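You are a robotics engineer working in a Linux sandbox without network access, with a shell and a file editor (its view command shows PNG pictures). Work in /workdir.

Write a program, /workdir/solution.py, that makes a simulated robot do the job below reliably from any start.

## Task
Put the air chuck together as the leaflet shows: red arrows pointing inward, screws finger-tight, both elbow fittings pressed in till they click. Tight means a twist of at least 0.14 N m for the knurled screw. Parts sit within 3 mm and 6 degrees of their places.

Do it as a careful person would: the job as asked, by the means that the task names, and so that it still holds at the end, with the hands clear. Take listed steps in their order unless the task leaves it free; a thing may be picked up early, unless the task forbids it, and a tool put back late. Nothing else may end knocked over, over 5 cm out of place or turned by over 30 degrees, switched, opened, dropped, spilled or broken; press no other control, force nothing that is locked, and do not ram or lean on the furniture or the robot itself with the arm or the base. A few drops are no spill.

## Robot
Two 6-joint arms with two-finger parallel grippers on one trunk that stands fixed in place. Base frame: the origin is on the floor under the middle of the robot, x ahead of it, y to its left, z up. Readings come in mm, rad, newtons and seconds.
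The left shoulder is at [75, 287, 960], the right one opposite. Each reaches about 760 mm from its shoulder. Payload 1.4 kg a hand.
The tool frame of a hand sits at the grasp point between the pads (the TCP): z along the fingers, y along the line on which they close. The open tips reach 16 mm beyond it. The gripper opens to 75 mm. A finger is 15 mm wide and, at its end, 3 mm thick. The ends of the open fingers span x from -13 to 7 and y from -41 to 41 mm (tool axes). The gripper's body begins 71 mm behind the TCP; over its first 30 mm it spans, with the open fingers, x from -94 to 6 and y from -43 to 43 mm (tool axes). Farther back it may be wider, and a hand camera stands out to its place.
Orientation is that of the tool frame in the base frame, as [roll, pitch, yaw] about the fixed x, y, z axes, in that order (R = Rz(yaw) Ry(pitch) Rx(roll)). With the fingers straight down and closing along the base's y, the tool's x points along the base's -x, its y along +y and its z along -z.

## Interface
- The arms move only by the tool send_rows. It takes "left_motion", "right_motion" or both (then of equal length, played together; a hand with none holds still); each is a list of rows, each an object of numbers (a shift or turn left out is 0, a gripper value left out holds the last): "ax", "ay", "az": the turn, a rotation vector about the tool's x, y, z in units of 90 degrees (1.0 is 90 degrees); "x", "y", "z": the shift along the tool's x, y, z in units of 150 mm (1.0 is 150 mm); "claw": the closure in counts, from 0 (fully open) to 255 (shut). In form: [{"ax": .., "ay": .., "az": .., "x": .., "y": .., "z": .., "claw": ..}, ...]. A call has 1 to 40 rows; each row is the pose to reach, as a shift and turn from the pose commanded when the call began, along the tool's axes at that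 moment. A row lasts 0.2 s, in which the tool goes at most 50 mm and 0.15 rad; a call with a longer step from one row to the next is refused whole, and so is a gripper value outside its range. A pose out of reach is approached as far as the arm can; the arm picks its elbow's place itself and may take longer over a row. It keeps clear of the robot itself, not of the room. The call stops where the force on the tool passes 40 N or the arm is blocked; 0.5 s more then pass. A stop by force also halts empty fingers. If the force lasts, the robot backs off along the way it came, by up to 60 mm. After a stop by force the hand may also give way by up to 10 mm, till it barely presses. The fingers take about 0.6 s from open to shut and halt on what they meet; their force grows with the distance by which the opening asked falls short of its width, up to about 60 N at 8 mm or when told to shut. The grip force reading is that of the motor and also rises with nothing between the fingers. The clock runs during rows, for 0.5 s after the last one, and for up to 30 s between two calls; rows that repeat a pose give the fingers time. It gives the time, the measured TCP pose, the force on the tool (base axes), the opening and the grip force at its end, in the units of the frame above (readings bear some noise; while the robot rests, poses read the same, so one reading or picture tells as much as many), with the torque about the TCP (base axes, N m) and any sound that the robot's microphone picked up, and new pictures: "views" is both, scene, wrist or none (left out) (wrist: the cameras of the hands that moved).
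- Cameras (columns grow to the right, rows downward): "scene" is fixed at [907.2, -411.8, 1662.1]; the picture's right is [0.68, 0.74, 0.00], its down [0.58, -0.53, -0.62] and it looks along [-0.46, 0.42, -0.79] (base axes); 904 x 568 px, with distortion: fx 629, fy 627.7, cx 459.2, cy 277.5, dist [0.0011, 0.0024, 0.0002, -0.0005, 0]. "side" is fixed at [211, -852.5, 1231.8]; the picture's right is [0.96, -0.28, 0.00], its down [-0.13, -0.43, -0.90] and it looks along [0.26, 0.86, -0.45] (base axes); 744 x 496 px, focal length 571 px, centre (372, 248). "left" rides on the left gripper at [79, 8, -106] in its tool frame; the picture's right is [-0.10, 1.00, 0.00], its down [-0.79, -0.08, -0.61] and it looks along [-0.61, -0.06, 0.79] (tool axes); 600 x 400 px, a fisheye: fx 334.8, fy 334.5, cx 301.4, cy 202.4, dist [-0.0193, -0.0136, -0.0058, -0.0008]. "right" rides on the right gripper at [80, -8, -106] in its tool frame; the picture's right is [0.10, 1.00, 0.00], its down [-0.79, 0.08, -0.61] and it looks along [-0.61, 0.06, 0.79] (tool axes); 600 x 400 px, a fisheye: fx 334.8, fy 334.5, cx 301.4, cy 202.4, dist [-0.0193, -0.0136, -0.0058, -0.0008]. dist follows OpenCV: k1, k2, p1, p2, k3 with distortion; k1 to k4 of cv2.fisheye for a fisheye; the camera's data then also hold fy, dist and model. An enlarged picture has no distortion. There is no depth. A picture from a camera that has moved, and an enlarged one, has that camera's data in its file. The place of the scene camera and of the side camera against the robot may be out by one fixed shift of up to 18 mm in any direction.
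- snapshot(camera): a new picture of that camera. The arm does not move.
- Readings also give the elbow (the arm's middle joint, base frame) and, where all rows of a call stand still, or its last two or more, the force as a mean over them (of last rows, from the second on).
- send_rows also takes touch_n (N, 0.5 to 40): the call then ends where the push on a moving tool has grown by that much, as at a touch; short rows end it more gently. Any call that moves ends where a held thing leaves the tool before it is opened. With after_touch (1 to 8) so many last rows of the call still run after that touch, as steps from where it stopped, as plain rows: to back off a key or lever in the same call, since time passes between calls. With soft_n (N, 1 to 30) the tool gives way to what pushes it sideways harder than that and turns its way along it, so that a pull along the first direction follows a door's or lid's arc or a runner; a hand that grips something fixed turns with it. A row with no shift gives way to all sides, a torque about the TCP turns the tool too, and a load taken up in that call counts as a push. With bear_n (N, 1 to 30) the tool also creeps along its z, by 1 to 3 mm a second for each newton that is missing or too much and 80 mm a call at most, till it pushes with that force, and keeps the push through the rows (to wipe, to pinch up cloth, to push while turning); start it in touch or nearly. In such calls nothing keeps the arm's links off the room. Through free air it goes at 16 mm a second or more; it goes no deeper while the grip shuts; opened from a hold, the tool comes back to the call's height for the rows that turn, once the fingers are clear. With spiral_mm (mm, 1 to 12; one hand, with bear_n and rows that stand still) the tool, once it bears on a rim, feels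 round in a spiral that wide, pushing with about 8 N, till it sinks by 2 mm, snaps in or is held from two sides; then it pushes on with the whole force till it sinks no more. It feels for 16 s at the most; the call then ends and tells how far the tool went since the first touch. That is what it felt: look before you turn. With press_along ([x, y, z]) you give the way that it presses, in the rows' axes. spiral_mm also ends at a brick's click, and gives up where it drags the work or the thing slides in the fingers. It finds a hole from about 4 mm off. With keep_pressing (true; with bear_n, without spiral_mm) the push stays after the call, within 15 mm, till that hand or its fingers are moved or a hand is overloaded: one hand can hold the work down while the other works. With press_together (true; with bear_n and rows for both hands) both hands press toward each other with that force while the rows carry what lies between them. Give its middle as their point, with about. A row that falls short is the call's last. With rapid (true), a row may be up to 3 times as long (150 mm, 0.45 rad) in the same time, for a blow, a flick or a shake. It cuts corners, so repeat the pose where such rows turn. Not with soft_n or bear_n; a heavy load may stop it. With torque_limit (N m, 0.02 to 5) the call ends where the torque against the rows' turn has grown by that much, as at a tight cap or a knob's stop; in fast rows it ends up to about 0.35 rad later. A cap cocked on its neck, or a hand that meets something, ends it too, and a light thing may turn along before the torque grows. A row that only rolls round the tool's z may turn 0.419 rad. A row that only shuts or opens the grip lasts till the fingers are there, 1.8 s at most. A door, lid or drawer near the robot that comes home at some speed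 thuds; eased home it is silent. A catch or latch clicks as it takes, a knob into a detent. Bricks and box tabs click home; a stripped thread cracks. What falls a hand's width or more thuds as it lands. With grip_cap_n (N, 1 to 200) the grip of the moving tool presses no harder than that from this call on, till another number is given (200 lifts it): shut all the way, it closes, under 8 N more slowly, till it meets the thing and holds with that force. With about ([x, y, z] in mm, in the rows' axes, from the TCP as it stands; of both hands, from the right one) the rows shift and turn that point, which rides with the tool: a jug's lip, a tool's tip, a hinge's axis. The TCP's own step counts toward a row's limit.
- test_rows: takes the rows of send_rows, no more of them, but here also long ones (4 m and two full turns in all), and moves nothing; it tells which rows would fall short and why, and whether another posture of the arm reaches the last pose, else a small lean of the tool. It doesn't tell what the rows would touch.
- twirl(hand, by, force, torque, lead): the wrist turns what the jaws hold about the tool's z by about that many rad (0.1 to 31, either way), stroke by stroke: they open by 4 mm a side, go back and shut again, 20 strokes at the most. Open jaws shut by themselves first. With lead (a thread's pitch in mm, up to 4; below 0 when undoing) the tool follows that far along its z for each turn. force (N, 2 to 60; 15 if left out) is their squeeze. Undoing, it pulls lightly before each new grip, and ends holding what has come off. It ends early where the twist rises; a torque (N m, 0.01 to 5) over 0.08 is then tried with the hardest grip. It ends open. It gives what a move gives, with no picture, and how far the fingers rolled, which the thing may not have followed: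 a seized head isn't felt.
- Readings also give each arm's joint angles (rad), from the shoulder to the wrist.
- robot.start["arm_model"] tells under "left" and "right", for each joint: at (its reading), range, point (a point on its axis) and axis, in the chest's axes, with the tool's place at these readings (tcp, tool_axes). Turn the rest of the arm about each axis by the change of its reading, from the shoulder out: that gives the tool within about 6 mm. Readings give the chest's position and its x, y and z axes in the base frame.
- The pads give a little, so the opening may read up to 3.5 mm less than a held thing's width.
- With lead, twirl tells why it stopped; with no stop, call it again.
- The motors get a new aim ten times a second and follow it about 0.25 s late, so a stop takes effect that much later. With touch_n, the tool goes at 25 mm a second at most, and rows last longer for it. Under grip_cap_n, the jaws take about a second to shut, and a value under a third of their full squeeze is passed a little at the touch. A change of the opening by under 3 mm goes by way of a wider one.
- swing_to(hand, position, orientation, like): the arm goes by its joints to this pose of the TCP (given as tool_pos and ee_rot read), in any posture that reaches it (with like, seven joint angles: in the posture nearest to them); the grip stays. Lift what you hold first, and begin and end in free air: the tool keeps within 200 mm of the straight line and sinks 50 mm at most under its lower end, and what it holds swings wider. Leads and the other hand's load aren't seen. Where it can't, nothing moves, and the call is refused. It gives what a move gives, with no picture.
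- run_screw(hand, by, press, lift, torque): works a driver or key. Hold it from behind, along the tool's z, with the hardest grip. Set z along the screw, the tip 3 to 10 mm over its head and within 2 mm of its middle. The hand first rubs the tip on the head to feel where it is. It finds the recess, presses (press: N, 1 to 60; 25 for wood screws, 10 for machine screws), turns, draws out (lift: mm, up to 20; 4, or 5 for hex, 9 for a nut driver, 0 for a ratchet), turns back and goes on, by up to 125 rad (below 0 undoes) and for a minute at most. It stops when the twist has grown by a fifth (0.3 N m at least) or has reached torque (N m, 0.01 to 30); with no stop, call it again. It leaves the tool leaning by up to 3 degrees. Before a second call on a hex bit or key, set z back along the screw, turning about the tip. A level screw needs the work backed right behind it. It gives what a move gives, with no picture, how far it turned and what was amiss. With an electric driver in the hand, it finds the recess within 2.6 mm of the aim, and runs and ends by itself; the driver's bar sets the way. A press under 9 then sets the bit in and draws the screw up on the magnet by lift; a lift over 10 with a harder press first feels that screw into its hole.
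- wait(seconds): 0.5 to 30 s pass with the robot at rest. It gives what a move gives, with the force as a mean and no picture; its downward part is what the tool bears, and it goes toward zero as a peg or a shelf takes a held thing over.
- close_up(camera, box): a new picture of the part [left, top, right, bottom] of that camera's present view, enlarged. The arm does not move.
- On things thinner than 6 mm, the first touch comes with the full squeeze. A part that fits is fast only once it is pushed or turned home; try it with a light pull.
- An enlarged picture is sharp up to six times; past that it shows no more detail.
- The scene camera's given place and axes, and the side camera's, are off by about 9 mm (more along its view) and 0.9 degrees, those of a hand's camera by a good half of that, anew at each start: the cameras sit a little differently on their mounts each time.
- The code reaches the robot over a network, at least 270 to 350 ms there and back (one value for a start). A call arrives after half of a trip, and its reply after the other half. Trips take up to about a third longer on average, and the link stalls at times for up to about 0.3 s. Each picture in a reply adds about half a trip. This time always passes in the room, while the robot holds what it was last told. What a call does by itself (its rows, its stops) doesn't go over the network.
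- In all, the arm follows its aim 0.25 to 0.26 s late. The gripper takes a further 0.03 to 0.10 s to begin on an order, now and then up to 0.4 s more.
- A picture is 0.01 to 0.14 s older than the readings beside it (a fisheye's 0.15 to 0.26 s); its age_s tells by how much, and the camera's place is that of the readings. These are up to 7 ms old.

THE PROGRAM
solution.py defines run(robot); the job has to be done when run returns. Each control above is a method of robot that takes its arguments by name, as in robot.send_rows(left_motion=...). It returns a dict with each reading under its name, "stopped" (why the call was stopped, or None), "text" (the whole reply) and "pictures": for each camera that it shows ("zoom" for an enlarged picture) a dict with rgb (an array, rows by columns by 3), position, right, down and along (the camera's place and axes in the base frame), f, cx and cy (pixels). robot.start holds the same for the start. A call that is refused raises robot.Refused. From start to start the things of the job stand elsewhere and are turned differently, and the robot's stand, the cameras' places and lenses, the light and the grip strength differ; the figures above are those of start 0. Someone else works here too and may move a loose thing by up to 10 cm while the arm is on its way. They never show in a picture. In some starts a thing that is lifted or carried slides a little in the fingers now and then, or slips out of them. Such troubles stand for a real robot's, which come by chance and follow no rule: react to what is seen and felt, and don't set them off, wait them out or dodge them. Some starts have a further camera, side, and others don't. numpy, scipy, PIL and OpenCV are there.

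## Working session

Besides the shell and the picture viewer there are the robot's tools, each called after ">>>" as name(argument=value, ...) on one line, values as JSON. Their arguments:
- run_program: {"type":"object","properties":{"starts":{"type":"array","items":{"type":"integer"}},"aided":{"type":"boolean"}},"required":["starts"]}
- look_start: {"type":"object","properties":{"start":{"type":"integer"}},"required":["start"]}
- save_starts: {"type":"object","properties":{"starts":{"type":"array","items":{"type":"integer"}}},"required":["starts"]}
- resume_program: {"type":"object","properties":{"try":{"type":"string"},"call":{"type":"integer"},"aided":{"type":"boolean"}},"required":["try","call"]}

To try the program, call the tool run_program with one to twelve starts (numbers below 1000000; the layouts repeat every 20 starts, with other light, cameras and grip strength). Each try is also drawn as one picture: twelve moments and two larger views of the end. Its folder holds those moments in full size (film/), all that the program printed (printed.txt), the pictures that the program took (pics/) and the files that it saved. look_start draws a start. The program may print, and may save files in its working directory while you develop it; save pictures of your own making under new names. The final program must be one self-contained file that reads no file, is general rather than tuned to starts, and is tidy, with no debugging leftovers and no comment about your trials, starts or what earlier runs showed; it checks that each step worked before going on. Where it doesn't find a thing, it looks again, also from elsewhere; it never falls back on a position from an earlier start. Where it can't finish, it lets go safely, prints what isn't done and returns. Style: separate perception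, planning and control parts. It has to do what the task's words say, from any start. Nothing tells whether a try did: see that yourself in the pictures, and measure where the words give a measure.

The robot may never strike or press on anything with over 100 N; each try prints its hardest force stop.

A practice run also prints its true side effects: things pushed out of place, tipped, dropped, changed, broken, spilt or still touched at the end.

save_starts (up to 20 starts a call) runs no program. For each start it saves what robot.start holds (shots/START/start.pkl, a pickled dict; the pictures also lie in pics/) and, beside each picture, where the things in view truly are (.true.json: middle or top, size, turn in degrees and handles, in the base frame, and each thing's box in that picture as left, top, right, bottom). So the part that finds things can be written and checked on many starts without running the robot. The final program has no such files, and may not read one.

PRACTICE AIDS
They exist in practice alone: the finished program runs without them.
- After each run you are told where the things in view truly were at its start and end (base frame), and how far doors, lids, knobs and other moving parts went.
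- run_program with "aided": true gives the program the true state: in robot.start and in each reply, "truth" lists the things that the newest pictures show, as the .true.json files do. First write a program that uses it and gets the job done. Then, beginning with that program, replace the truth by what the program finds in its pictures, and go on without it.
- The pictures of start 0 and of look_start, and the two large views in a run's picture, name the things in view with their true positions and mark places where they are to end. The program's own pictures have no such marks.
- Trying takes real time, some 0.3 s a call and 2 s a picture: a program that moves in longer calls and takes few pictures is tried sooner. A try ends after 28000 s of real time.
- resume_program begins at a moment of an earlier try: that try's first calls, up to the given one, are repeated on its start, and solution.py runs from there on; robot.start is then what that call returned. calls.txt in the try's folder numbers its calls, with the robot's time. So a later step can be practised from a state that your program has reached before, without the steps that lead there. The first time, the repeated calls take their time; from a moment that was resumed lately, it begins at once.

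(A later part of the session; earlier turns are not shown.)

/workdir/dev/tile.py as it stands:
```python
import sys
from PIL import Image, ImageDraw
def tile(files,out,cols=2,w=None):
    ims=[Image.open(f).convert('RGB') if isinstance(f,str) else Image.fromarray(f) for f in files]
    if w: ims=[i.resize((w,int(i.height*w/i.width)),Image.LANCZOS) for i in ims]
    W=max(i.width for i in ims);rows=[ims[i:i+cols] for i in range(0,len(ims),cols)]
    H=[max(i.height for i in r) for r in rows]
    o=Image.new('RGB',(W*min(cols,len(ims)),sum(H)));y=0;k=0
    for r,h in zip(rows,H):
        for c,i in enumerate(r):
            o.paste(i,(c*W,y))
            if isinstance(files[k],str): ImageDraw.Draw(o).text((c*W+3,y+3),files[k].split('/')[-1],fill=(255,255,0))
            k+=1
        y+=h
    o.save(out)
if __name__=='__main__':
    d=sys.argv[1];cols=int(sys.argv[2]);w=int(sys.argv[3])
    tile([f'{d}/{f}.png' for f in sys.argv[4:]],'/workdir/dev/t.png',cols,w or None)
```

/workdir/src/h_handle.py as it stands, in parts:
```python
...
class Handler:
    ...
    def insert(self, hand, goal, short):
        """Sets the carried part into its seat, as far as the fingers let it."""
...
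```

>>> run_program(starts=[0,3,1,4,2,5])

```text
start 0: the program ran to its end; ended at 834 s after 326 calls; force stops 0; side effects: none; picture: runs/014_start0/film.png
truly, at the start (base frame, mm): green spring middle [411.0, 381.0, 768.0], turned -90.0 degrees; green spring middle [411.0, 326.0, 768.0], turned -90.0 degrees; green spring middle [412.0, 271.0, 768.0], turned -90.0 degrees; bronze piston middle [619.0, 408.0, 748.0], turned -96.0 degrees; wedge slide middle [436.0, 212.0, 764.0], turned 4.0 degrees; wedge slide middle [437.0, 160.0, 764.0], turned -4.0 degrees; red seal ring middle [642.0, 214.0, 757.0], turned -100.0 degrees; chuck cover middle [595.0, -257.0, 759.0], turned -101.0 degrees; locating block middle [392.0, -203.0, 769.0], turned 3.0 degrees; locating block middle [392.0, -247.0, 769.0], turned -3.0 degrees; locating block middle [392.0, -291.0, 769.0], turned 3.0 degrees; locating block middle [392.0, -335.0, 770.0], turned -3.0 degrees; knurled screw middle [448.0, -218.0, 761.0], turned -90.0 degrees; knurled screw middle [448.0, -288.0, 761.0], turned -90.0 degrees; knurled screw middle [448.0, -358.0, 761.0], turned -90.0 degrees; knurled screw middle [447.0, -428.0, 761.0], turned -90.0 degrees
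truly, at the end (base frame, mm): green spring middle [551.0, -24.0, 762.0], turned -159.0 degrees; green spring middle [551.0, 24.0, 762.0], turned -136.0 degrees; green spring middle [594.0, -1.0, 762.0], turned -163.0 degrees; bronze piston middle [566.0, -1.0, 781.0], turned -105.0 degrees; wedge slide middle [565.0, -38.0, 795.0], turned -91.0 degrees; wedge slide middle [565.0, 39.0, 795.0], turned 90.0 degrees; red seal ring middle [642.0, 214.0, 757.0], turned -100.0 degrees; chuck cover middle [595.0, -257.0, 759.0], turned -101.0 degrees; locating block middle [392.0, -203.0, 769.0], turned 3.0 degrees; locating block middle [392.0, -247.0, 769.0], turned -3.0 degrees; locating block middle [392.0, -291.0, 769.0], turned 3.0 degrees; locating block middle [392.0, -335.0, 770.0], turned -3.0 degrees; knurled screw middle [448.0, -218.0, 761.0], turned -90.0 degrees; knurled screw middle [448.0, -288.0, 761.0], turned -90.0 degrees; knurled screw middle [448.0, -358.0, 761.0], turned -90.0 degrees; knurled screw middle [447.0, -428.0, 761.0], turned -90.0 degrees

start 3: the program ran to its end; ended at 619 s after 232 calls; force stops 0; side effects: none; picture: runs/014_start3/film.png
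truly, at the start (base frame, mm): green spring middle [382.0, 425.0, 768.0], turned -87.0 degrees; green spring middle [384.0, 370.0, 768.0], turned -87.0 degrees; green spring middle [387.0, 315.0, 768.0], turned -87.0 degrees; bronze piston middle [689.0, 373.0, 748.0], turned -81.0 degrees; wedge slide middle [414.0, 257.0, 764.0], turned 7.0 degrees; wedge slide middle [416.0, 205.0, 764.0], turned -1.0 degrees; red seal ring middle [622.0, 204.0, 757.0], turned -101.0 degrees; chuck cover middle [638.0, -250.0, 759.0], turned -76.0 degrees; locating block middle [383.0, -186.0, 769.0], turned 11.0 degrees; locating block middle [390.0, -229.0, 769.0], turned 5.0 degrees; locating block middle [396.0, -273.0, 769.0], turned 11.0 degrees; locating block middle [402.0, -317.0, 770.0], turned 5.0 degrees; knurled screw middle [441.0, -193.0, 761.0], turned -82.0 degrees; knurled screw middle [451.0, -262.0, 761.0], turned -82.0 degrees; knurled screw middle [461.0, -331.0, 761.0], turned -82.0 degrees; knurled screw middle [471.0, -401.0, 761.0], turned -82.0 degrees
truly, at the end (base frame, mm): green spring middle [551.0, 24.0, 762.0], turned 0.0 degrees; green spring middle [556.0, 40.0, 765.0], turned -78.0 degrees; green spring middle [594.0, -1.0, 762.0], turned -31.0 degrees; bronze piston middle [689.0, 373.0, 748.0], turned -81.0 degrees; wedge slide middle [414.0, 257.0, 764.0], turned 7.0 degrees; wedge slide middle [416.0, 205.0, 764.0], turned -1.0 degrees; red seal ring middle [622.0, 204.0, 757.0], turned -101.0 degrees; chuck cover middle [638.0, -250.0, 759.0], turned -76.0 degrees; locating block middle [383.0, -186.0, 769.0], turned 11.0 degrees; locating block middle [390.0, -229.0, 769.0], turned 5.0 degrees; locating block middle [396.0,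 -273.0, 769.0], turned 11.0 degrees; locating block middle [402.0, -317.0, 770.0], turned 5.0 degrees; knurled screw middle [441.0, -193.0, 761.0], turned -82.0 degrees; knurled screw middle [451.0, -262.0, 761.0], turned -82.0 degrees; knurled screw middle [461.0, -331.0, 761.0], turned -82.0 degrees; knurled screw middle [471.0, -401.0, 761.0], turned -82.0 degrees
Traceback (most recent call last):
  File "solution.py", line 2000, in run
    try: exp(restore(robot) if STATE else Cell(robot))
         ~~~^^^^^^^^^^^^^^^^^^^^^^^^^^^^^^^^^^^^^^^^^^
  File "solution.py", line 2019, in exp
    say('=== SEAT',i);J.fit(*SEATS[i]);checkpoint(cell,'done%d'%i)
                      ~~~~~^^^^^^^^^^^
  File "solution.py", line 1956, in fit
    raise Failure(f'the {kind.name} could not be fitted')
<run_path>.Failure: the spring could not be fitted

start 1: the program ran to its end; ended at 449 s after 168 calls; force stops 0; side effects: chuck cover is still touched; picture: runs/014_start1/film.png
truly, at the start (base frame, mm): green spring middle [385.0, 437.0, 768.0], turned -84.0 degrees; green spring middle [391.0, 383.0, 768.0], turned -84.0 degrees; green spring middle [397.0, 328.0, 768.0], turned -84.0 degrees; bronze piston middle [587.0, 424.0, 748.0], turned -84.0 degrees; wedge slide middle [427.0, 271.0, 764.0], turned 10.0 degrees; wedge slide middle [433.0, 219.0, 764.0], turned 2.0 degrees; red seal ring middle [633.0, 262.0, 757.0], turned -93.0 degrees; chuck cover middle [606.0, -246.0, 759.0], turned -91.0 degrees; locating block middle [388.0, -222.0, 769.0], turned 11.0 degrees; locating block middle [394.0, -266.0, 769.0], turned 5.0 degrees; locating block middle [400.0, -310.0, 769.0], turned 11.0 degrees; locating block middle [406.0, -353.0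, 770.0], turned 5.0 degrees; knurled screw middle [446.0, -229.0, 761.0], turned -82.0 degrees; knurled screw middle [455.0, -299.0, 761.0], turned -82.0 degrees; knurled screw middle [465.0, -368.0, 761.0], turned -82.0 degrees; knurled screw middle [475.0, -437.0, 761.0], turned -82.0 degrees
truly, at the end (base frame, mm): green spring middle [385.0, 437.0, 768.0], turned -84.0 degrees; green spring middle [391.0, 383.0, 768.0], turned -84.0 degrees; green spring middle [397.0, 328.0, 768.0], turned -84.0 degrees; bronze piston middle [587.0, 424.0, 748.0], turned -84.0 degrees; wedge slide middle [427.0, 271.0, 764.0], turned 10.0 degrees; wedge slide middle [433.0, 219.0, 764.0], turned 2.0 degrees; red seal ring middle [564.0, 1.0, 803.0], turned -125.0 degrees; chuck cover middle [564.0, -1.0, 828.0], turned -90.0 degrees; locating block middle [388.0, -222.0, 769.0], turned 11.0 degrees; locating block middle [394.0, -266.0, 769.0], turned 5.0 degrees; locating block middle [400.0, -310.0, 769.0], turned 11.0 degrees; locating block middle [406.0, -353.0, 770.0], turned 5.0 degrees; knurled screw middle [446.0, -229.0, 761.0], turned -82.0 degrees; knurled screw middle [455.0, -299.0, 761.0], turned -82.0 degrees; knurled screw middle [465.0, -368.0, 761.0], turned -82.0 degrees; knurled screw middle [475.0, -437.0, 761.0], turned -82.0 degrees
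 call last):
  File "solution.py", line 2000, in run
    try: exp(restore(robot) if STATE else Cell(robot))
         ~~~^^^^^^^^^^^^^^^^^^^^^^^^^^^^^^^^^^^^^^^^^^
  File "solution.py", line 2019, in exp
    say('=== SEAT',i);J.fit(*SEATS[i]);checkpoint(cell,'done%d'%i)
                      ~~~~~^^^^^^^^^^^
  File "solution.py", line 1955, in fit
    self.recover()
    ~~~~~~~~~~~~^^
  File "solution.py", line 1945, in recover
    raise Failure('still holding')
<run_path>.Failure: still holding

start 4: the program ran to its end; ended at 509 s after 185 calls; force stops 0; side effects: chuck cover is still touched; picture: runs/014_start4/film.png
truly, at the start (base frame, mm): green spring middle [421.0, 395.0, 768.0], turned -97.0 degrees; green spring middle [414.0, 340.0, 768.0], turned -97.0 degrees; green spring middle [407.0, 285.0, 768.0], turned -97.0 degrees; bronze piston middle [613.0, 404.0, 748.0], turned -81.0 degrees; wedge slide middle [424.0, 223.0, 764.0], turned -3.0 degrees; wedge slide middle [417.0, 171.0, 764.0], turned -11.0 degrees; red seal ring middle [612.0, 224.0, 757.0], turned -97.0 degrees; chuck cover middle [615.0, -223.0, 759.0], turned -84.0 degrees; locating block middle [429.0, -195.0, 769.0], turned 3.0 degrees; locating block middle [429.0, -239.0, 769.0], turned -3.0 degrees; locating block middle [429.0, -283.0, 769.0], turned 3.0 degrees; locating block middle [429.0, -327.0, 770.0], turned -3.0 degrees; knurled screw middle [485.0, -210.0, 761.0], turned -90.0 degrees; knurled screw middle [485.0, -280.0, 761.0], turned -90.0 degrees; knurled screw middle [485.0, -350.0, 761.0], turned -90.0 degrees; knurled screw middle [485.0, -420.0, 761.0], turned -90.0 degrees
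truly, at the end (base frame, mm): green spring middle [421.0, 395.0, 768.0], turned -97.0 degrees; green spring middle [414.0, 340.0, 768.0], turned -97.0 degrees; green spring middle [407.0, 285.0, 768.0], turned -97.0 degrees; bronze piston middle [613.0, 404.0, 748.0], turned -81.0 degrees; wedge slide middle [424.0, 223.0, 764.0], turned -3.0 degrees; wedge slide middle [417.0, 171.0, 764.0], turned -11.0 degrees; red seal ring middle [565.0, -1.0, 799.0], turned -116.0 degrees; chuck cover middle [568.0, 1.0, 827.0], turned 0.0 degrees; locating block middle [429.0, -195.0, 769.0], turned 3.0 degrees; locating block middle [429.0, -239.0, 769.0], turned -3.0 degrees; locating block middle [429.0, -283.0, 769.0], turned 3.0 degrees; locating block middle [429.0, -327.0, 770.0], turned -3.0 degrees; knurled screw middle [485.0, -210.0, 761.0], turned -90.0 degrees; knurled screw middle [485.0, -280.0, 761.0], turned -90.0 degrees; knurled screw middle [485.0, -350.0, 761.0], turned -90.0 degrees; knurled screw middle [485.0, -420.0, 761.0], turned -90.0 degrees
 call last):
  File "solution.py", line 2000, in run
    try: exp(restore(robot) if STATE else Cell(robot))
         ~~~^^^^^^^^^^^^^^^^^^^^^^^^^^^^^^^^^^^^^^^^^^
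  File "solution.py", line 2019, in exp
    say('=== SEAT',i);J.fit(*SEATS[i]);checkpoint(cell,'done%d'%i)
                      ~~~~~^^^^^^^^^^^
  File "solution.py", line 1955, in fit
    self.recover()
    ~~~~~~~~~~~~^^
  File "solution.py", line 1945, in recover
    raise Failure('still holding')
<run_path>.Failure: still holding

start 2: the program ran to its end; ended at 358 s after 141 calls; force stops 0; side effects: chuck elbow is still touched; picture: runs/014_start2/film.png
truly, at the start (base frame, mm): green spring middle [413.0, 449.0, 768.0], turned -86.0 degrees; green spring middle [416.0, 394.0, 768.0], turned -86.0 degrees; green spring middle [420.0, 339.0, 768.0], turned -86.0 degrees; bronze piston middle [640.0, 416.0, 748.0], turned -84.0 degrees; wedge slide middle [448.0, 281.0, 764.0], turned 8.0 degrees; wedge slide middle [451.0, 229.0, 764.0], turned 0.0 degrees; red seal ring middle [624.0, 209.0, 757.0], turned -103.0 degrees; chuck cover middle [633.0, -264.0, 759.0], turned -79.0 degrees; locating block middle [424.0, -179.0, 769.0], turned -6.0 degrees; locating block middle [416.0, -222.0, 769.0], turned -12.0 degrees; locating block middle [409.0, -265.0, 769.0], turned -6.0 degrees; locating block middle [402.0, -309.0, 770.0], turned -12.0 degrees; knurled screw middle [476.0, -203.0, 761.0], turned -99.0 degrees; knurled screw middle [465.0, -272.0, 761.0], turned -99.0 degrees; knurled screw middle [453.0, -341.0, 761.0], turned -99.0 degrees; knurled screw middle [442.0, -410.0, 761.0], turned -99.0 degrees
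truly, at the end (base frame, mm): green spring middle [413.0, 449.0, 768.0], turned -86.0 degrees; green spring middle [416.0, 394.0, 768.0], turned -86.0 degrees; green spring middle [420.0, 339.0, 768.0], turned -86.0 degrees; bronze piston middle [640.0, 416.0, 748.0], turned -84.0 degrees; wedge slide middle [448.0, 281.0, 764.0], turned 8.0 degrees; wedge slide middle [451.0, 229.0, 764.0], turned 0.0 degrees; red seal ring middle [624.0, 209.0, 757.0], turned -103.0 degrees; chuck cover middle [633.0, -264.0, 759.0], turned -79.0 degrees; locating block middle [424.0, -178.0, 769.0], turned -7.0 degrees; locating block middle [416.0, -222.0, 769.0], turned -13.0 degrees; locating block middle [409.0, -265.0, 769.0], turned -7.0 degrees; locating block middle [402.0, -309.0, 769.0], turned -13.0 degrees; knurled screw middle [476.0, -202.0, 761.0], turned -100.0 degrees; knurled screw middle [465.0, -271.0, 761.0], turned -100.0 degrees; knurled screw middle [453.0, -341.0, 761.0], turned -100.0 degrees; knurled screw middle [441.0, -410.0, 761.0], turned -100.0 degrees
 call last):
  File "solution.py", line 2000, in run
    try: exp(restore(robot) if STATE else Cell(robot))
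         ~~~^^^^^^^^^^^^^^^^^^^^^^^^^^^^^^^^^^^^^^^^^^
  File "solution.py", line 2019, in exp
    say('=== SEAT',i);J.fit(*SEATS[i]);checkpoint(cell,'done%d'%i)
                      ~~~~~^^^^^^^^^^^
  File "solution.py", line 1955, in fit
    self.recover()
    ~~~~~~~~~~~~^^
  File "solution.py", line 1945, in recover
    raise Failure('still holding')
<run_path>.Failure: still holding

start 5: the program ran to its end; ended at 181 s after 52 calls; force stops 0; side effects: chuck elbow is still touched; picture: runs/014_start5/film.png
truly, at the start (base frame, mm): green spring middle [386.0, 424.0, 768.0], turned -90.0 degrees; green spring middle [385.0, 369.0, 768.0], turned -90.0 degrees; green spring middle [385.0, 314.0, 768.0], turned -90.0 degrees; bronze piston middle [553.0, 417.0, 748.0], turned -127.0 degrees; wedge slide middle [409.0, 254.0, 764.0], turned 4.0 degrees; wedge slide middle [409.0, 202.0, 764.0], turned -4.0 degrees; red seal ring middle [609.0, 217.0, 757.0], turned -98.0 degrees; chuck cover middle [604.0, -233.0, 759.0], turned -85.0 degrees; locating block middle [393.0, -174.0, 769.0], turned 4.0 degrees; locating block middle [394.0, -218.0, 769.0], turned -2.0 degrees; locating block middle [395.0, -262.0, 769.0], turned 4.0 degrees; locating block middle [396.0, -306.0, 770.0], turned -2.0 degrees; knurled screw middle [449.0, -188.0, 761.0], turned -89.0 degrees; knurled screw middle [451.0, -258.0, 761.0], turned -89.0 degrees; knurled screw middle [452.0, -328.0, 761.0], turned -89.0 degrees; knurled screw middle [454.0, -398.0, 761.0], turned -89.0 degrees
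truly, at the end (base frame, mm): green spring middle [386.0, 424.0, 768.0], turned -90.0 degrees; green spring middle [385.0, 369.0, 768.0], turned -90.0 degrees; green spring middle [385.0, 314.0, 768.0], turned -90.0 degrees; bronze piston middle [553.0, 417.0, 748.0], turned -127.0 degrees; wedge slide middle [409.0, 254.0, 764.0], turned 4.0 degrees; wedge slide middle [409.0, 202.0, 764.0], turned -4.0 degrees; red seal ring middle [609.0, 217.0, 757.0], turned -98.0 degrees; chuck cover middle [604.0, -233.0, 759.0], turned -85.0 degrees; locating block middle [392.0, -174.0, 769.0], turned 4.0 degrees; locating block middle [394.0, -218.0, 769.0], turned -2.0 degrees; locating block middle [395.0, -262.0, 769.0], turned 4.0 degrees; locating block middle [396.0, -306.0, 770.0], turned -2.0 degrees; knurled screw middle [449.0, -188.0, 761.0], turned -89.0 degrees; knurled screw middle [450.0, -258.0, 761.0], turned -89.0 degrees; knurled screw middle [452.0, -328.0, 761.0], turned -89.0 degrees; knurled screw middle [454.0, -398.0, 761.0], turned -89.0 degrees
 call last):
  File "solution.py", line 2000, in run
    try: exp(restore(robot) if STATE else Cell(robot))
         ~~~^^^^^^^^^^^^^^^^^^^^^^^^^^^^^^^^^^^^^^^^^^
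  File "solution.py", line 2019, in exp
    say('=== SEAT',i);J.fit(*SEATS[i]);checkpoint(cell,'done%d'%i)
                      ~~~~~^^^^^^^^^^^
  File "solution.py", line 1955, in fit
    self.recover()
    ~~~~~~~~~~~~^^
  File "solution.py", line 1945, in recover
    raise Failure('still holding')
<run_path>.Failure: still holding
```

```bash
cd /workdir && cat > dev/L <<'E'
#!/bin/bash
# L run [from-pattern] [extra exclude]
sed -n "/${2:-CHECKPOINT survey}/,\$p" /workdir/runs/$1/log.txt | grep -Ev "follow|nudge|shot|route cost|watch from|^ |^Trace|^<run|^\$${3:+|$3}" | sed -E 's/ +/ /g; s/\[ /[/g; s/^\[([0-9]+) [0-9]+\]/\1/' | cut -c1-${W:-170}
E
chmod +x dev/L; dev/L 014_start0 "" "register|trim"
```

```text
40 CHECKPOINT survey real 231
40 === SEAT 0
40 PLAN spring left True tilt 36 hd 60 -9 [0. 0. 13.] 16 spare 5.5 5.5
42 look spring share 1.04 60 moved [1.13 -1.01 2.15] yaw 60.0
45 look spring share 0.81 60 moved [1.22 1.31 -0.05] yaw 60.0
45 grasp off [-0.9 0.03 -0.5 ] [0.06 -0.24 -0.25]
46 gripped 14.4
51 measure share 0.98 68 change [-1.44 -0.07 0.07 0.66 2.03 -0.01]
52 approach off [-0.81 1.14] turn [0.2 0.29 -0.18] height 6.9
59 landed [1.61 -0.07 5.89] [0.13 0.09 0.09]
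60 pressed [0.26 0.76 -1.86] [0.15 0.22 0.11]
61 relaxed [-0.1 -0.68 -0.85]
69 inspect share 1.00 85 [0.03 -0.49 0.54 0.74 2.31 -0. ]
69 CHECKPOINT done0 real 346
69 === SEAT 1
69 PLAN spring left True tilt 20 hd 0 -49 [0. 0. 13.] 16 spare 5.5 1.6
71 look spring share 1.05 60 moved [-1.1 -0.13 0.84] yaw -0.0
74 look spring share 1.01 60 moved [1.82 -1.74 -0.59] yaw -0.0
74 grasp off [-1.19 -0.62 -1.23] [0.07 -0.17 -0.01]
75 gripped 14.8
80 measure share 0.94 63 change [-0.21 -0.03 0.14 -0.49 2.19 0. ]
81 approach off [0.76 0.42] turn [-0.44 -0.26 0.22] height 0.2
83 approach off [1.02 -0.32] turn [-0.04 -0.12 -0.22] height 7.4
90 landed [-0.05 -0.14 10.78] [-0.13 0.8 0.31]
91 pressed [1.74 -1.15 3.49] [-0.07 0.41 0.01]
92 pressed [2.21 -0.56 4.28] [0.2 0.38 0.04]
96 measure share 1.00 64 change [-0.03 -0.12 -0.1 -0.86 0.01 0. ]
97 approach off [0.87 -0.92] turn [0.27 0.53 -0.19] height 12.4
102 landed [1.96 -0.39 4.25] [-0.28 0.58 -0.06]
103 pressed [1.62 -0.45 2.43] [-0.44 0.65 -0.08]
104 pressed [1.47 0.44 3.07] [-0.39 0.7 -0.09]
108 measure share 1.02 65 change [-0.05 -0.06 0.03 -0.5 0.5 0.01]
109 approach off [0.33 2.93] turn [0.06 0.37 0.07] height 7.5
116 landed [0.3 0.57 6.5 ] [0.21 0.72 0.3 ]
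117 pressed [0.02 0.44 1.46] [0.26 0.89 0.28]
118 relaxed [1.06 0.21 3.44]
126 inspect share 1.01 45 [-0.06 -0.39 0.46 0.38 0.39 0. ]
126 CHECKPOINT done1 real 572
126 === SEAT 2
126 PLAN spring left True tilt 44 hd -40 -89 [0. 0. 13.] 16 spare 5.5 5.0
128 look spring share 1.00 60 moved [-1.92 -1.22 -0.8 ] yaw -40.0
131 look spring share 0.74 60 moved [4.07 -3.71 -0.5 ] yaw -40.0
131 grasp off [1.35 -0.12 -0.31] [0.01 0.37 -0.26]
132 gripped 14.6
137 measure share 0.94 70 change [-3.12 0.13 -0.24 -0.22 6.02 -0.01]
138 approach off [2.61 0.57] turn [-0.21 -0.54 0.05] height 5.4
145 landed [0.3 -0.03 5.96] [-0.37 0.5 0.24]
146 pressed [1.41 -1.21 -1.29] [-0.45 0.38 0.21]
147 relaxed [1.04 -0.35 -0.52]
155 inspect share 1.04 48 [0.36 1.16 -1.23 0.45 -0.11 0. ]
155 CHECKPOINT done2 real 686
155 === SEAT 3
155 PLAN piston left True tilt 36 hd -0 1 [0. 0. 11.] 46 spare 5.5 5.5
157 look piston share 0.78 372 moved [2.91 0.18 0.14] yaw 0.0
160 look piston share 0.74 305 moved [0.08 -0.63 -0.08] yaw -0.0
160 grasp off [0.95 -2.33 1.93] [0.34 0.08 0.09]
163 look piston share 0.75 304 moved [0.2 -1.2 -0.17] yaw -0.0
163 grasp off [1.17 -1.71 1.47] [-0.01 0.24 0.09]
166 look piston share 0.75 303 moved [-0.45 -0.76 -0.59] yaw -0.0
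166 grasp off [-0.67 0.26 1.01] [-0.01 -0.12 0.36]
167 gripped 45.0
172 WEIGH piston [[-5.7 1.4 ]
176 measure share 0.71 560 change [0.16 0.07 0.08 0.33 -4.06 0.05]
178 approach off [0.44 -1.29] turn [-0.3 -0.88 -0.05] height -1.9
180 approach off [-0.47 -1.5 ] turn [-0.24 -0.79 -0.35] height -3.3
182 approach off [0.55 0.25] turn [-0.2 -0.72 -0.18] height -3.9
184 measure share 0.74 509 change [-1.07 0.22 0.01 0.85 4.85 -0.04]
189 landed [-0.61 0.24 26.58] [1.17 4.96 0.31]
190 pressed [-2.28 -1.56 0.49] [1.44 4.99 0.3 ]
191 relaxed [-1.75 -0.16 2.4 ]
199 inspect share 0.75 483 [0.88 -0.46 -0.65 0.16 0.05 -0.14]
199 CHECKPOINT done3 real 825
199 === SEAT 4
199 PLAN slide left False tilt 0 hd -93 -0 [0. 0. 6.] 52 spare 5.5 5.5
201 look slide share 0.93 147 moved [4.67 -3.91 -1.71] yaw -2.9
204 look slide share 0.87 146 moved [-1.17 -1.33 1.49] yaw -3.6
204 grasp off [-0.34 -1.57 1.28] [0.23 -0.03 0.63]
207 look slide share 0.88 146 moved [-0.36 -0.13 0.22] yaw -3.8
207 grasp off [-0.42 -0.88 0.48] [0.18 0.18 0.24]
208 gripped 51.0
212 set down [-0.23 0.52 1.04 0.16 0.07 0.3 ]
216 PLAN slide left True tilt 40 hd -90 -89 [-12. 0. 6.] 16 spare 4.0 5.5
218 look slide share 0.79 160 moved [-0.57 -2.64 0.01] yaw 90.0
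221 look slide share 0.95 133 moved [0.34 1.4 1.52] yaw 90.7
221 grasp off [-0.91 2.51 -1.57] [-0.95 -0.26 -0.17]
224 look slide share 0.89 159 moved [0.58 1.27 0.26] yaw 90.6
224 grasp off [2.68 -1.45 -0.23] [0.57 0.14 -0.24]
227 look slide share 0.87 159 moved [0.24 -0.25 -0.08] yaw 90.7
227 grasp off [-0.85 -1.46 -0.44] [0.21 0.15 -0.01]
228 gripped 14.8
233 measure share 0.78 216 change [1.11 0.08 0.37 0.82 -0.3 -0.15]
235 approach off [-0.37 -1.18] turn [-0.35 -0.2 -0.32] height 3.4
237 measure share 0.77 214 change [-0.09 -0.05 -0.02 -0.01 0.05 0.09]
243 landed [-1.53 1.73 13.38] [0.87 -0.01 0.02]
244 pressed [-1.01 0.06 -0.68] [0.5 0.14 0.26]
245 relaxed [-2.52 0.62 -0.39]
253 inspect share 0.92 292 [-1.37 0.3 -0.72 0.86 -0.86 0.12]
253 CHECKPOINT done4 real 983
253 === SEAT 5
253 PLAN slide left True tilt 48 hd 5 -89 [-12. 0. 6.] 16 spare 3.6 5.5
255 look slide share 0.92 136 moved [3.83 -2.8 -1.97] yaw 5.4
258 look slide share 0.86 168 moved [2.36 -1.61 0.25] yaw 5.3
258 grasp off [-2.05 0.12 2.09] [-0.17 0.2 -0.14]
261 look slide share 0.86 168 moved [1.18 1.93 -0.65] yaw 5.6
261 grasp off [-2.65 -0.81 2.69] [0.03 -0.43 -0.22]
264 look slide share 0.86 155 moved [1.04 0.23 0.23] yaw 5.6
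264 grasp off [-2.27 -2.47 0.34] [0.18 -0.06 0.26]
267 look slide share 0.84 168 moved [0.73 -1.13 0.1 ] yaw 5.5
267 grasp off [-1.3 -0.89 0.95] [-0.1 -0.35 -0.04]
268 gripped 15.0
273 measure share 0.81 206 change [-2.45 0.01 0.28 1.33 -0.47 -0.4 ]
274 approach off [-0.22 1.72] turn [0.12 0.16 0.19] height 5.8
276 measure share 0.81 204 change [-0.13 0.09 -0.02 0.26 -0.05 -0.02]
282 landed [1.17 1. 13.65] [0.53 0.47 -0.04]
283 pressed [5.93 4.34 12.56] [1.77 -1.26 -0.46]
284 pressed [5. 2.41 13.5 ] [1.55 -1.18 -0.54]
288 measure share 0.81 205 change [0.21 0. 0.05 0.07 -0.26 0.02]
290 approach off [-0.48 -2.23] turn [0.3 0.18 -0.09] height 8.3
292 measure share 0.80 203 change [-0.53 0.06 -0.01 0.31 -0.18 -0.01]
298 landed [2.25 0.52 14.39] [0.12 -0.7 -0.2 ]
299 pressed [6.26 0.45 10.1 ] [0.31 -2.59 -0.61]
300 pressed [7.76 -0.77 11.69] [0.17 -2.77 -0.91]
304 measure share 0.78 203 change [0.38 0.03 -0.04 0.1 0.21 0.02]
305 approach off [0.14 -1.18] turn [-0.62 -0.37 -0.03] height -0.2
307 approach off [1.08 0.2 ] turn [-0.04 -0.06 0.01] height 6.6
309 measure share 0.82 202 change [0.15 -0.08 0.1 -0.21 -0.41 0.03]
315 landed [1.63 -1.06 13.85] [-0.51 -0.66 -0.07]
316 pressed [1.35 -1.95 9.2 ] [-1.13 -1.84 0.1 ]
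317 pressed [-3.55 -1.67 1.5 ] [-1.34 0. 0.68]
318 relaxed [-3.08 -2.41 1.3 ]
326 inspect share 0.95 265 [-3.16 0.57 -0.74 1.17 -0.62 -0.47]
326 CHECKPOINT done5 real 1207
```

```bash
cd /workdir && dev/L 014_start3 "=== SEAT 2" "trim" | head -24; echo; dev/L 014_start1 "" "trim|register" | head -52;  grep -A1 WEIGH runs/014_start*/log.txt | cut -c1-100
```

```text
40 CHECKPOINT survey real 232
40 === SEAT 6
40 PLAN ring left True tilt 0 hd -110 -140 [0. -74.1 4. ] 4.8 spare 5.5 3.1
42 look ring share 0.75 206 moved [-1.43 -3.6 4.49] yaw -110.0
45 look ring share 0.72 136 moved [0.09 0.37 -0.44] yaw -110.0
45 grasp off [-0.07 1.9 -0.01] [-0.31 -0.07 0.05]
46 gripped 4.6
51 WEIGH ring [[-0.7 0. ]
55 measure share 0.68 372 change [4.21 -0.71 -3.27 -2.65 0.14 -2.59]
57 approach off [1.2 0.92] turn [-0.43 -0.13 0.22] height 3.5
59 measure share 0.66 378 change [0.03 -0.02 -1.09 -0.94 -0.17 0.02]
65 landed [-0.63 0.41 8.02] [-1.13 -0.06 0.07]
66 pressed [-0.47 -1.52 -1.21] [-1.66 -0.21 0.13]
67 relaxed [0.84 -1.48 -1.25]
75 inspect share 0.65 428 [0.05 -3.92 4.28 4.23 0.14 0. ]
75 CHECKPOINT done6 real 394
75 === SEAT 7
75 PLAN cover right True tilt 28 hd -1 -0 [0. -47.5 4.5] 55 spare 3.4 3.2
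77 look cover share 0.86 801 moved [0.19 1.35 1.34] yaw -1.4
80 look cover share 0.91 557 moved [-0.19 0.29 0.53] yaw -1.4
80 grasp off [0.95 0.19 1.83] [-0.19 0.18 -0.06]
83 look cover share 0.90 561 moved [0.05 -0.62 0.23] yaw -1.5
83 grasp off [-0.84 0.13 1.18] [0.07 -0.17 -0.23]
84 gripped 53.5
89 WEIGH cover [[-5.7 -2.9 ]
94 measure share 0.89 1203 change [-0.44 0.27 0.02 -0.1 -0.09 0.22]
95 approach off [-0.59 -1.51] turn [-0.04 0.43 0.11] height 5.9
97 measure share 0.90 1219 change [-0.08 0.03 -0.03 0.05 0.08 0.09]
99 landed [-0.13 1.15 6.57] [-0.27 0.32 -0.07]
100 pressed [0.28 0.6 5.7 ] [-0.46 0.13 -0. ]
101 pressed [-0.81 0.32 4.37] [-0.79 0.27 0.1 ]
105 measure share 0.89 1241 change [0.22 -0.09 -0.09 -0.2 -1.2 -0.06]
106 approach off [1.57 -2.09] turn [-0.33 -0.04 -0.49] height 6.7
108 measure share 0.88 1229 change [0.09 0.22 -0.3 -0.04 0.05 0.1 ]
112 landed [0.83 -0.13 6.51] [-0.44 0.11 0.17]
113 pressed [1.66 -0.91 6.6 ] [-0.38 0. 0.08]
114 pressed [-0.4 -0.46 4.92] [-0.6 0.41 0.22]
118 measure share 0.89 1242 change [0.13 -0.19 0. -0.2 -1.43 -0.18]
119 approach off [-1.18 -0.85] turn [-0.02 0.04 0.32] height 3.3
121 measure share 0.89 1254 change [0.06 0.02 -0.07 0.04 0.02 0.03]
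125 landed [0.96 0.4 8.76] [-0.25 0.37 -0.19]
126 pressed [0.15 0.78 6.2 ] [-0.27 0.32 -0.01]
127 pressed [-1.36 0.12 5.01] [-0.59 0.64 0.07]
131 measure share 0.88 1251 change [0.28 -0.04 -0.25 -0.25 -1.51 -0.11]
133 approach off [0.1 -0.64] turn [0.06 -0.06 -0.1 ] height 2.7
135 measure share 0.83 1261 change [0.14 0.28 -0.36 -0.03 0.06 0.12]
136 landed [0.99 0.18 7.26] [-0.08 0.32 0.2 ]
137 pressed [-0.02 0.19 4.79] [-0.23 0.35 0.25]
138 pressed [-1.47 0.11 4.58] [-0.35 0.57 0.31]
142 measure share 0.87 1232 change [0.12 -0.27 0.16 -0.08 -1.21 -0.24]
143 approach off [0.03 0.45] turn [-0.07 0.24 0.05] height 8.6
145 measure share 0.88 1244 change [0.03 -0.09 0.04 0.01 -0.03 -0.06]
runs/014_start0/log.txt:[172 475]  WEIGH piston [[ -5.7    1.4 ]
runs/014_start0/log.txt- [-16.51   5.79]]
--
runs/014_start1/log.txt:[51 179]  WEIGH ring [[-0.7   0.  ]
runs/014_start1/log.txt- [-4.78  0.42]]
--
runs/014_start1/log.txt:[89 284]  WEIGH cover [[-5.7  -2.9 ]
runs/014_start1/log.txt- [-6.48  1.58]]
--
runs/014_start4/log.txt:[71 228]  WEIGH ring [[-1.6  -0.2 ]
runs/014_start4/log.txt- [-4.69  0.07]]
--
runs/014_start4/log.txt:[101 323]  WEIGH cover [[-5.7  -3.5 ]
runs/014_start4/log.txt- [-6.28  0.74]]
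```

```bash
cd /workdir && dev/L 014_start2 "" "trim|register" | head -22; dev/L 014_start2 | tail -3; echo;  dev/L 014_start5 "" "trim" | head -22; dev/L 014_start4 "" "trim|register" | head -32
```

```text
40 CHECKPOINT survey real 237
40 === SEAT 16
40 PLAN elbow right True tilt 16 hd -10 -0 [0. 0. 9.] 14 spare 5.5 5.5
42 look elbow share 0.81 154 moved [-0.38 1.45 -0.27] yaw -9.5
45 look elbow share 0.83 155 moved [-0.34 -0.44 0.45] yaw -9.7
45 grasp off [-0.05 -0.78 0.02] [0.13 0.27 0.41]
46 gripped 12.4
51 measure share 0.74 214 change [0.14 0.34 -0.12 0.1 -0.36 -0.37]
52 approach off [-1.52 0.47] turn [-0.12 0.36 0.02] height 5.8
54 measure share 0.76 212 change [0.12 0.05 -0.06 0.23 0.04 0.03]
60 landed [-0.92 0.93 9.85] [-0.47 0.24 0.53]
61 pressed [-1.85 1.41 4.39] [-0.49 0.23 0.62]
62 pressed [-0.78 0.26 5.2 ] [-0.51 0.25 0.46]
66 measure share 0.75 210 change [0.05 0. -0.03 0.08 -0.06 -0.02]
68 approach off [1.09 -2.73] turn [-0.1 -0.01 -0.23] height 2.5
70 measure share 0.77 211 change [-0.05 0.07 0.01 0.14 0.03 0.1 ]
76 landed [0.45 0.64 10.65] [0. 0.48 -0.04]
77 pressed [0.2 0.55 5.03] [-0.16 0.55 -0.03]
78 pressed [0.61 0.77 5.83] [-0.21 0.39 -0. ]
82 measure share 0.75 213 change [-0.02 -0.04 0.09 -0.05 -0.11 -0.02]
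84 approach off [-0.16 0.1 ] turn [0.05 -0.08 -0.19] height 5.9
86 measure share 0.75 212 change [0.03 -0.07 -0.08 -0.16 0.11 -0.15]
140 FAILURE the elbow does not go in
141 Traceback (most recent call last):
During handling of the above exception, another exception occurred:

40 CHECKPOINT survey real 225
40 === SEAT 16
40 PLAN elbow right True tilt 20 hd 1 1 [0. 0. 9.] 14 spare 5.5 5.5
42 look elbow share 0.81 153 moved [1.89 2.01 -1.66] yaw 1.9
45 look elbow share 0.80 159 moved [1.71 0. -0.2 ] yaw 1.8
45 grasp off [-0.78 0.46 0.64] [0.11 -0. 0.23]
46 gripped 12.6
50 register right share 0.81 480 corr [-0.4 -1.15 -1.7 ] [-0.22 0.22 -0.11]
51 register left share 0.24 445 corr [1.34 7.77 6.11] [2.72 -0.59 1.87]
51 FAILURE the chuck is not recognised
52 Traceback (most recent call last):
During handling of the above exception, another exception occurred:
40 CHECKPOINT survey real 228
40 === SEAT 6
40 PLAN ring left True tilt 0 hd 90 70 [0. 74.1 4. ] 4.8 spare 5.5 3.1
42 look ring share 0.87 223 moved [-1.1 -2.15 2.45] yaw 90.0
45 look ring share 0.76 167 moved [0.35 0.42 0.4 ] yaw 90.0
45 grasp off [-1.5 -1.62 0.57] [0.16 -0.35 0.05]
48 look ring share 0.76 160 moved [0.14 -0.28 0.42] yaw 90.0
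48 grasp off [0.72 -1.67 -2.09] [0.28 -0. -0.3 ]
51 look ring share 0.77 173 moved [-0.5 -1.14 -0.93] yaw 90.0
51 grasp off [1.52 0.62 0.4 ] [0.07 0.12 0.06]
52 gripped 0.0
54 FAILURE the ring is not in the fingers
58 survey ('spring', 1.03, 419.0, 395.0, 755.0, 0) ('spring', 1.03, 412.0, 340.0, 755.0, 0) ('spring', 1.03, 405.0, 285.0, 755.0, 0) ('slide', 0.73, 419.0, 223.0, 757.0, 
60 survey ('spring', 1.03, 419.0, 395.0, 755.0, 0) ('spring', 1.03, 412.0, 340.0, 755.0, 0) ('spring', 1.03, 405.0, 285.0, 755.0, 0) ('slide', 0.73, 419.0, 223.0, 757.0, 
60 PLAN ring left True tilt 0 hd 90 70 [0. 74.1 4. ] 4.8 spare 5.5 3.1
62 look ring share 0.86 222 moved [-1.65 -2.28 2.63] yaw 90.0
65 look ring share 0.77 166 moved [1.22 -0.35 1.59] yaw 90.0
65 grasp off [0.14 -0.73 -1.01] [-0.1 -0.02 0.1 ]
66 gripped 4.1
71 WEIGH ring [[-1.6 -0.2 ]
75 measure share 0.65 418 change [0.11 0.23 0.14 0.11 -0.11 0.06]
77 approach off [0.48 0.95] turn [0.05 0.07 -0.06] height 7.5
79 measure share 0.63 418 change [-0.01 -0.06 -0.42 0.28 0.02 -0. ]
80 landed [-1.47 -1.37 5.47] [0.69 -0. -0.05]
81 pressed [-0.38 0.48 1.46] [1.17 0.03 0.12]
82 relaxed [-0.45 -0.07 1.63]
90 inspect share 0.64 352 [-1.06 -0.24 -0.22 0.59 0.39 -0. ]
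90 CHECKPOINT done6 real 457
90 === SEAT 7
90 PLAN cover right True tilt 28 hd -64 20 [16.25 -44.64 4.5 ] 55 spare 3.4 3.2
92 look cover share 0.89 821 moved [3.87 0.78 2.5 ] yaw -84.3
95 look cover share 0.89 627 moved [-0.02 0.17 0.26] yaw -84.3
```

```bash
cd /workdir && sed -n '/CHECKPOINT done0/,$p' runs/014_start3/log.txt | grep -Ev "follow|nudge|trim|watch|register" | sed -E 's/ +/ /g' | cut -c1-150 | sed -n '1,200p' | grep -Ev "shot" | awk 'NR<48'; grep -h "shot" runs/014_start5/log.txt | tail -3; grep "shot.*inspect\|shot.*measure" runs/014_start4/log.txt | head -12
```

```text
[78 233] CHECKPOINT done0 real 347
[78 233] === SEAT 1
[78 233] route cost 2.04
[78 233] PLAN spring left False tilt 12 hd 0 -0 [ 0. 0. 13.] 16 spare 5.5 5.5
[80 243] look spring share 1.06 60 moved [ 0.23 -0.82 0.46] yaw -0.0
[83 249] look spring share 1.04 60 moved [ 1.16 0.16 -1.41] yaw -0.0
[83 249] grasp off [-1.28 -1.91 0.43] [ 0.28 -0.26 0.12]
[86 254] look spring share 1.05 60 moved [ 0.4 0.3 -0.65] yaw -0.0
[86 254] grasp off [0.96 0.06 0.58] [-0.09 0.32 0.19]
[87 257] gripped 14.6
[91 271] set down [ 0.19 0.7 1.86 0.26 -0.05 -0.02]
[95 277] route cost 1.26
[95 277] PLAN spring right True tilt 44 hd -0 88 [ 0. 0. 13.] 16 spare 5.5 5.0
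[98 290] look spring share 1.02 60 moved [1.41 2.6 2.07] yaw 0.0
[101 296] look spring share 0.76 60 moved [3.88 0.94 0.02] yaw 0.0
[101 296] grasp off [-0.43 0.46 0.38] [-0.12 0.04 0.47]
[102 299] gripped 14.8
[107 315] measure share 1.01 73 change [-0.75 0.22 -0.07 -0.29 1.31 -0.01]
[108 320] approach off [0.57 0.02] turn [0.24 0.04 0.25] height 5.5
[110 323] landed [-0.01 -0.29 6.67] [ 0.47 -0.08 -0.6 ]
[111 326] pressed [ 1.19 -0.38 -0.23] [ 0.5 -0.12 -0.51]
[112 327] relaxed [ 0.65 -0.7 0.01]
[119 350] route cost 2.04
[119 350] PLAN spring left False tilt 12 hd 0 -0 [ 0. 0. 13.] 16 spare 5.5 5.5
[121 358] look spring share 1.06 60 moved [-0.93 -0.69 0.99] yaw -0.0
[124 364] look spring share 1.05 60 moved [ 1.19 0.3 -0.66] yaw -0.0
[124 364] grasp off [-1.03 -0.41 -1.28] [ 0.03 -0.2 0.17]
[125 366] gripped 14.8
[130 386] set down [ 1.14 -1.04 2.19 -0.31 -0.4 0.06]
[134 393] route cost 1.26
[134 393] PLAN spring right True tilt 44 hd -0 88 [ 0. 0. 13.] 16 spare 5.5 5.0
[137 406] look spring share 1.02 60 moved [1.63 3.77 2.66] yaw 0.0
[140 412] look spring share 0.74 60 moved [ 4.42 0.05 -0.3 ] yaw 0.0
[140 412] grasp off [-0.67 0.86 -1.04] [-0.15 -0.17 -0.07]
[141 415] gripped 14.9
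[146 432] measure share 1.00 70 change [-0.36 0.1 -0.24 -0.6 1.8 -0. ]
[147 437] approach off [-0.39 0.32] turn [-0.1 0.38 0.25] height 14.1
[149 440] landed [ 6.07 -6.39 18.53] [-0.45 -1.76 0.08]
[150 442] pressed [ 10.34 -20.56 7.51] [-3.75 -3.21 0.06]
[151 445] pressed [ 7.61 -23.64 4.77] [-4.35 -2.35 -0.39]
[155 450] measure share 1.02 70 change [-0.25 0.12 0.04 -0.12 0.69 0. ]
[156 454] approach off [-1.78 -1.68] turn [-0.73 1.15 -0.18] height 13.8
[163 467] landed [ 3.35 -5.4 18.21] [-0.65 -1.37 0.36]
[164 470] pressed [ 6.63 -6.71 16.52] [-0.7 -2.93 0.41]
[165 473] pressed [ 6.02 -4.71 18.3 ] [-0.29 -2.89 0.64]
[169 477] measure share 0.93 70 change [-0.53 -0.07 0.33 -0.28 1.88 0.02]
[170 482] approach off [1.47 0.83] turn [ 0. 0.3 -0.03] height 13.2
[42 150]    shot 3 look
[45 157]    shot 4 look
[51 176]    shot 5 register
[75 240]    shot 11 measure
[75 240]    shot 12 measure
[79 248]    shot 13 measure
[79 248]    shot 14 measure
[90 284]    shot 15 inspect
[90 284]    shot 16 inspect
[106 343]    shot 19 measure
[106 343]    shot 20 measure
[109 347]    shot 21 measure
[109 347]    shot 22 measure
[117 363]    shot 23 measure
[117 363]    shot 24 measure
```

```bash
cd /workdir && grep -n "register.*share 0.[0-6]\|shot.*register\|watch from" runs/014_start3/log.txt | sed -n 1,12p | cut -c1-150; grep "watch from" runs/014_start5/log.txt; dev/L 014_start4 "PLAN cover" "trim|register" | sed -n 5,22p;  n=$(grep "shot.*register" runs/014_start3/log.txt | head -1 | awk '{print $4}'); python -c "
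import sys;sys.path.insert(0,'dev')
from tile import tile
tile(['runs/014_start5/s005.jpg','runs/014_start3/s%03d.jpg'%$n]+['runs/014_start4/s%03d.jpg'%i for i in (15,16,21,22)],'dev/t.png',3,520)"
```

```text
74:[57 183]  watch from [ 565.2  -135.22  906.43] 75.0 49.29999999999998
101:[75 228]  watch from [ 529.76 -134.57  913.24] 59.99999999999999 29.299999999999983
145:[104 310]  watch from [439.98  32.85 920.68] -14.999999999999998 39.30000000000001
163:[117 344] FAILURE there is no place to watch from
197:[143 426]  watch from [440.43  32.52 923.01] -14.999999999999998 39.30000000000001
290:[202 552] FAILURE there is no place to watch from
[48 170]  watch from [398.12 191.22 905.31] -75.0 49.29999999999998
96 gripped 54.2
101 WEIGH cover [[-5.7 -3.5 ]
106 measure share 0.77 1325 change [-0.1 0.16 0.54 0.11 0.15 -0.61]
107 approach off [0.94 -1.04] turn [0.1 -0.07 -0.22] height 5.6
109 measure share 0.65 1324 change [-0.13 -0.67 0.42 0.1 -0.04 -0.11]
111 landed [0.71 0.15 8. ] [-0.26 0.4 0.1 ]
112 pressed [1.22 -0. 7.46] [-0.07 -0.02 0.07]
113 pressed [2.69 -0.14 7.18] [0.28 -0.22 0.03]
117 measure share 0.76 1319 change [0.12 0.67 -0.46 -0.28 0.53 0.2 ]
119 approach off [1.38 -2.29] turn [0.08 -0.38 -0.03] height 2.0
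121 measure share 0.75 1330 change [-0.11 0.02 0.03 -0.02 -0.02 0.04]
127 landed [0.61 -0.73 9.04] [-0.28 0.27 -0.18]
128 pressed [0.44 1.56 8.03] [0.11 -0.14 0.06]
129 pressed [0.03 0.49 7.31] [0.16 -0.06 -0.01]
133 measure share 0.77 1324 change [0.1 0.05 -0.14 -0.3 0.11 -0.14]
135 approach off [0.21 1.14] turn [0.13 -0.09 0.28] height 4.9
137 measure share 0.58 1321 change [-0.1 -1.17 0.88 0.07 -0.22 -0.03]
139 landed [1.07 0.92 10.52] [-0.4 0.01 -0.08]  File "<string>", line 4
    tile(['runs/014_start5/s005.jpg','runs/014_start3/s%03d.jpg'%]+['runs/014_start4/s%03d.jpg'%i for i in (15,16,21,22)],'dev/t.png',3,520)
                                                                 ^
SyntaxError: invalid syntax
```

View /workdir/dev/t.png

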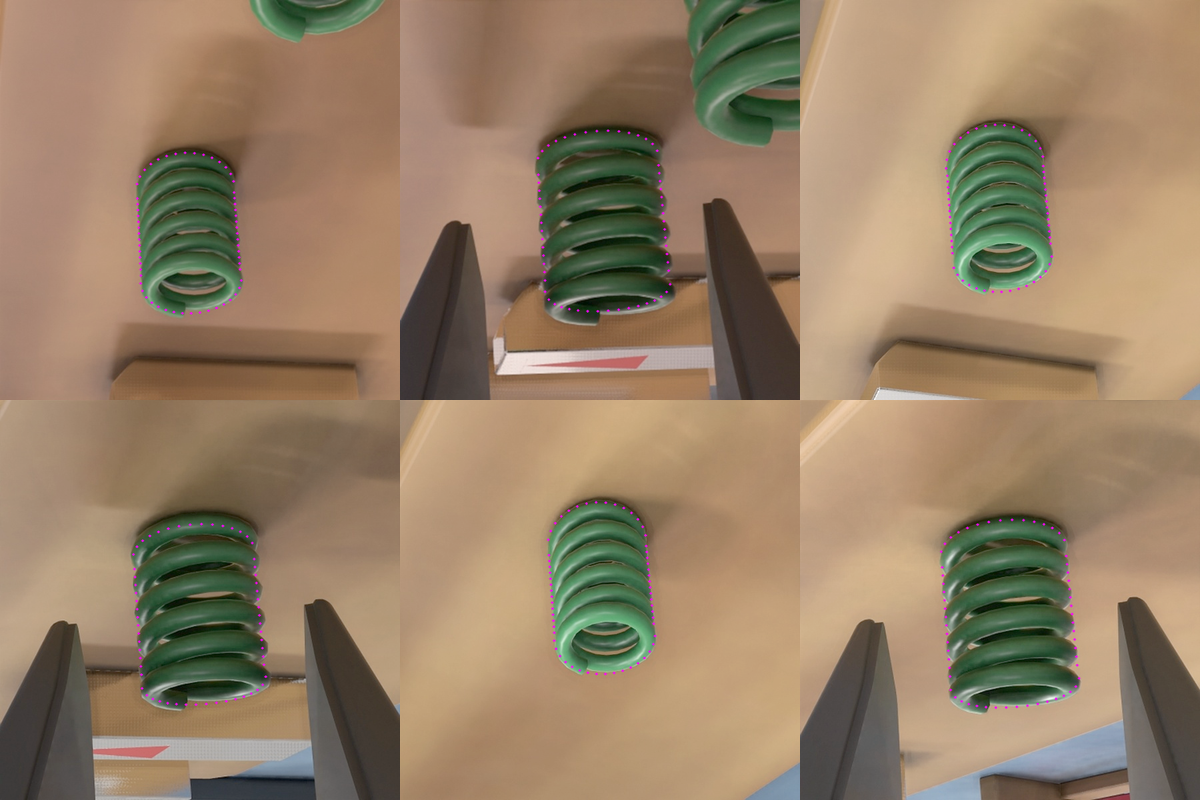

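```bash
cd /workdir && cat > dev/T <<'E'
#!/usr/bin/env python
# T cols width run:n,n ...
import sys;sys.path.insert(0,'/workdir/dev')
from tile import tile
F=[]
for a in sys.argv[3:]:
    r,ns=a.split(':');F+=['/workdir/runs/%s/s%03d.jpg'%(r,int(n)) for n in ns.split(',')]
tile(F,'/workdir/dev/t.png',int(sys.argv[1]),int(sys.argv[2]))
E
chmod +x dev/T; grep "shot" runs/014_start2/log.txt | sed -n 5,8p; dev/T 3 520 014_start5:5 014_start4:15,16,21,22 014_start2:8
```

```text
[51 183]    shot 5 measure
[51 183]    shot 6 measure
[54 188]    shot 7 measure
[54 188]    shot 8 measure
```

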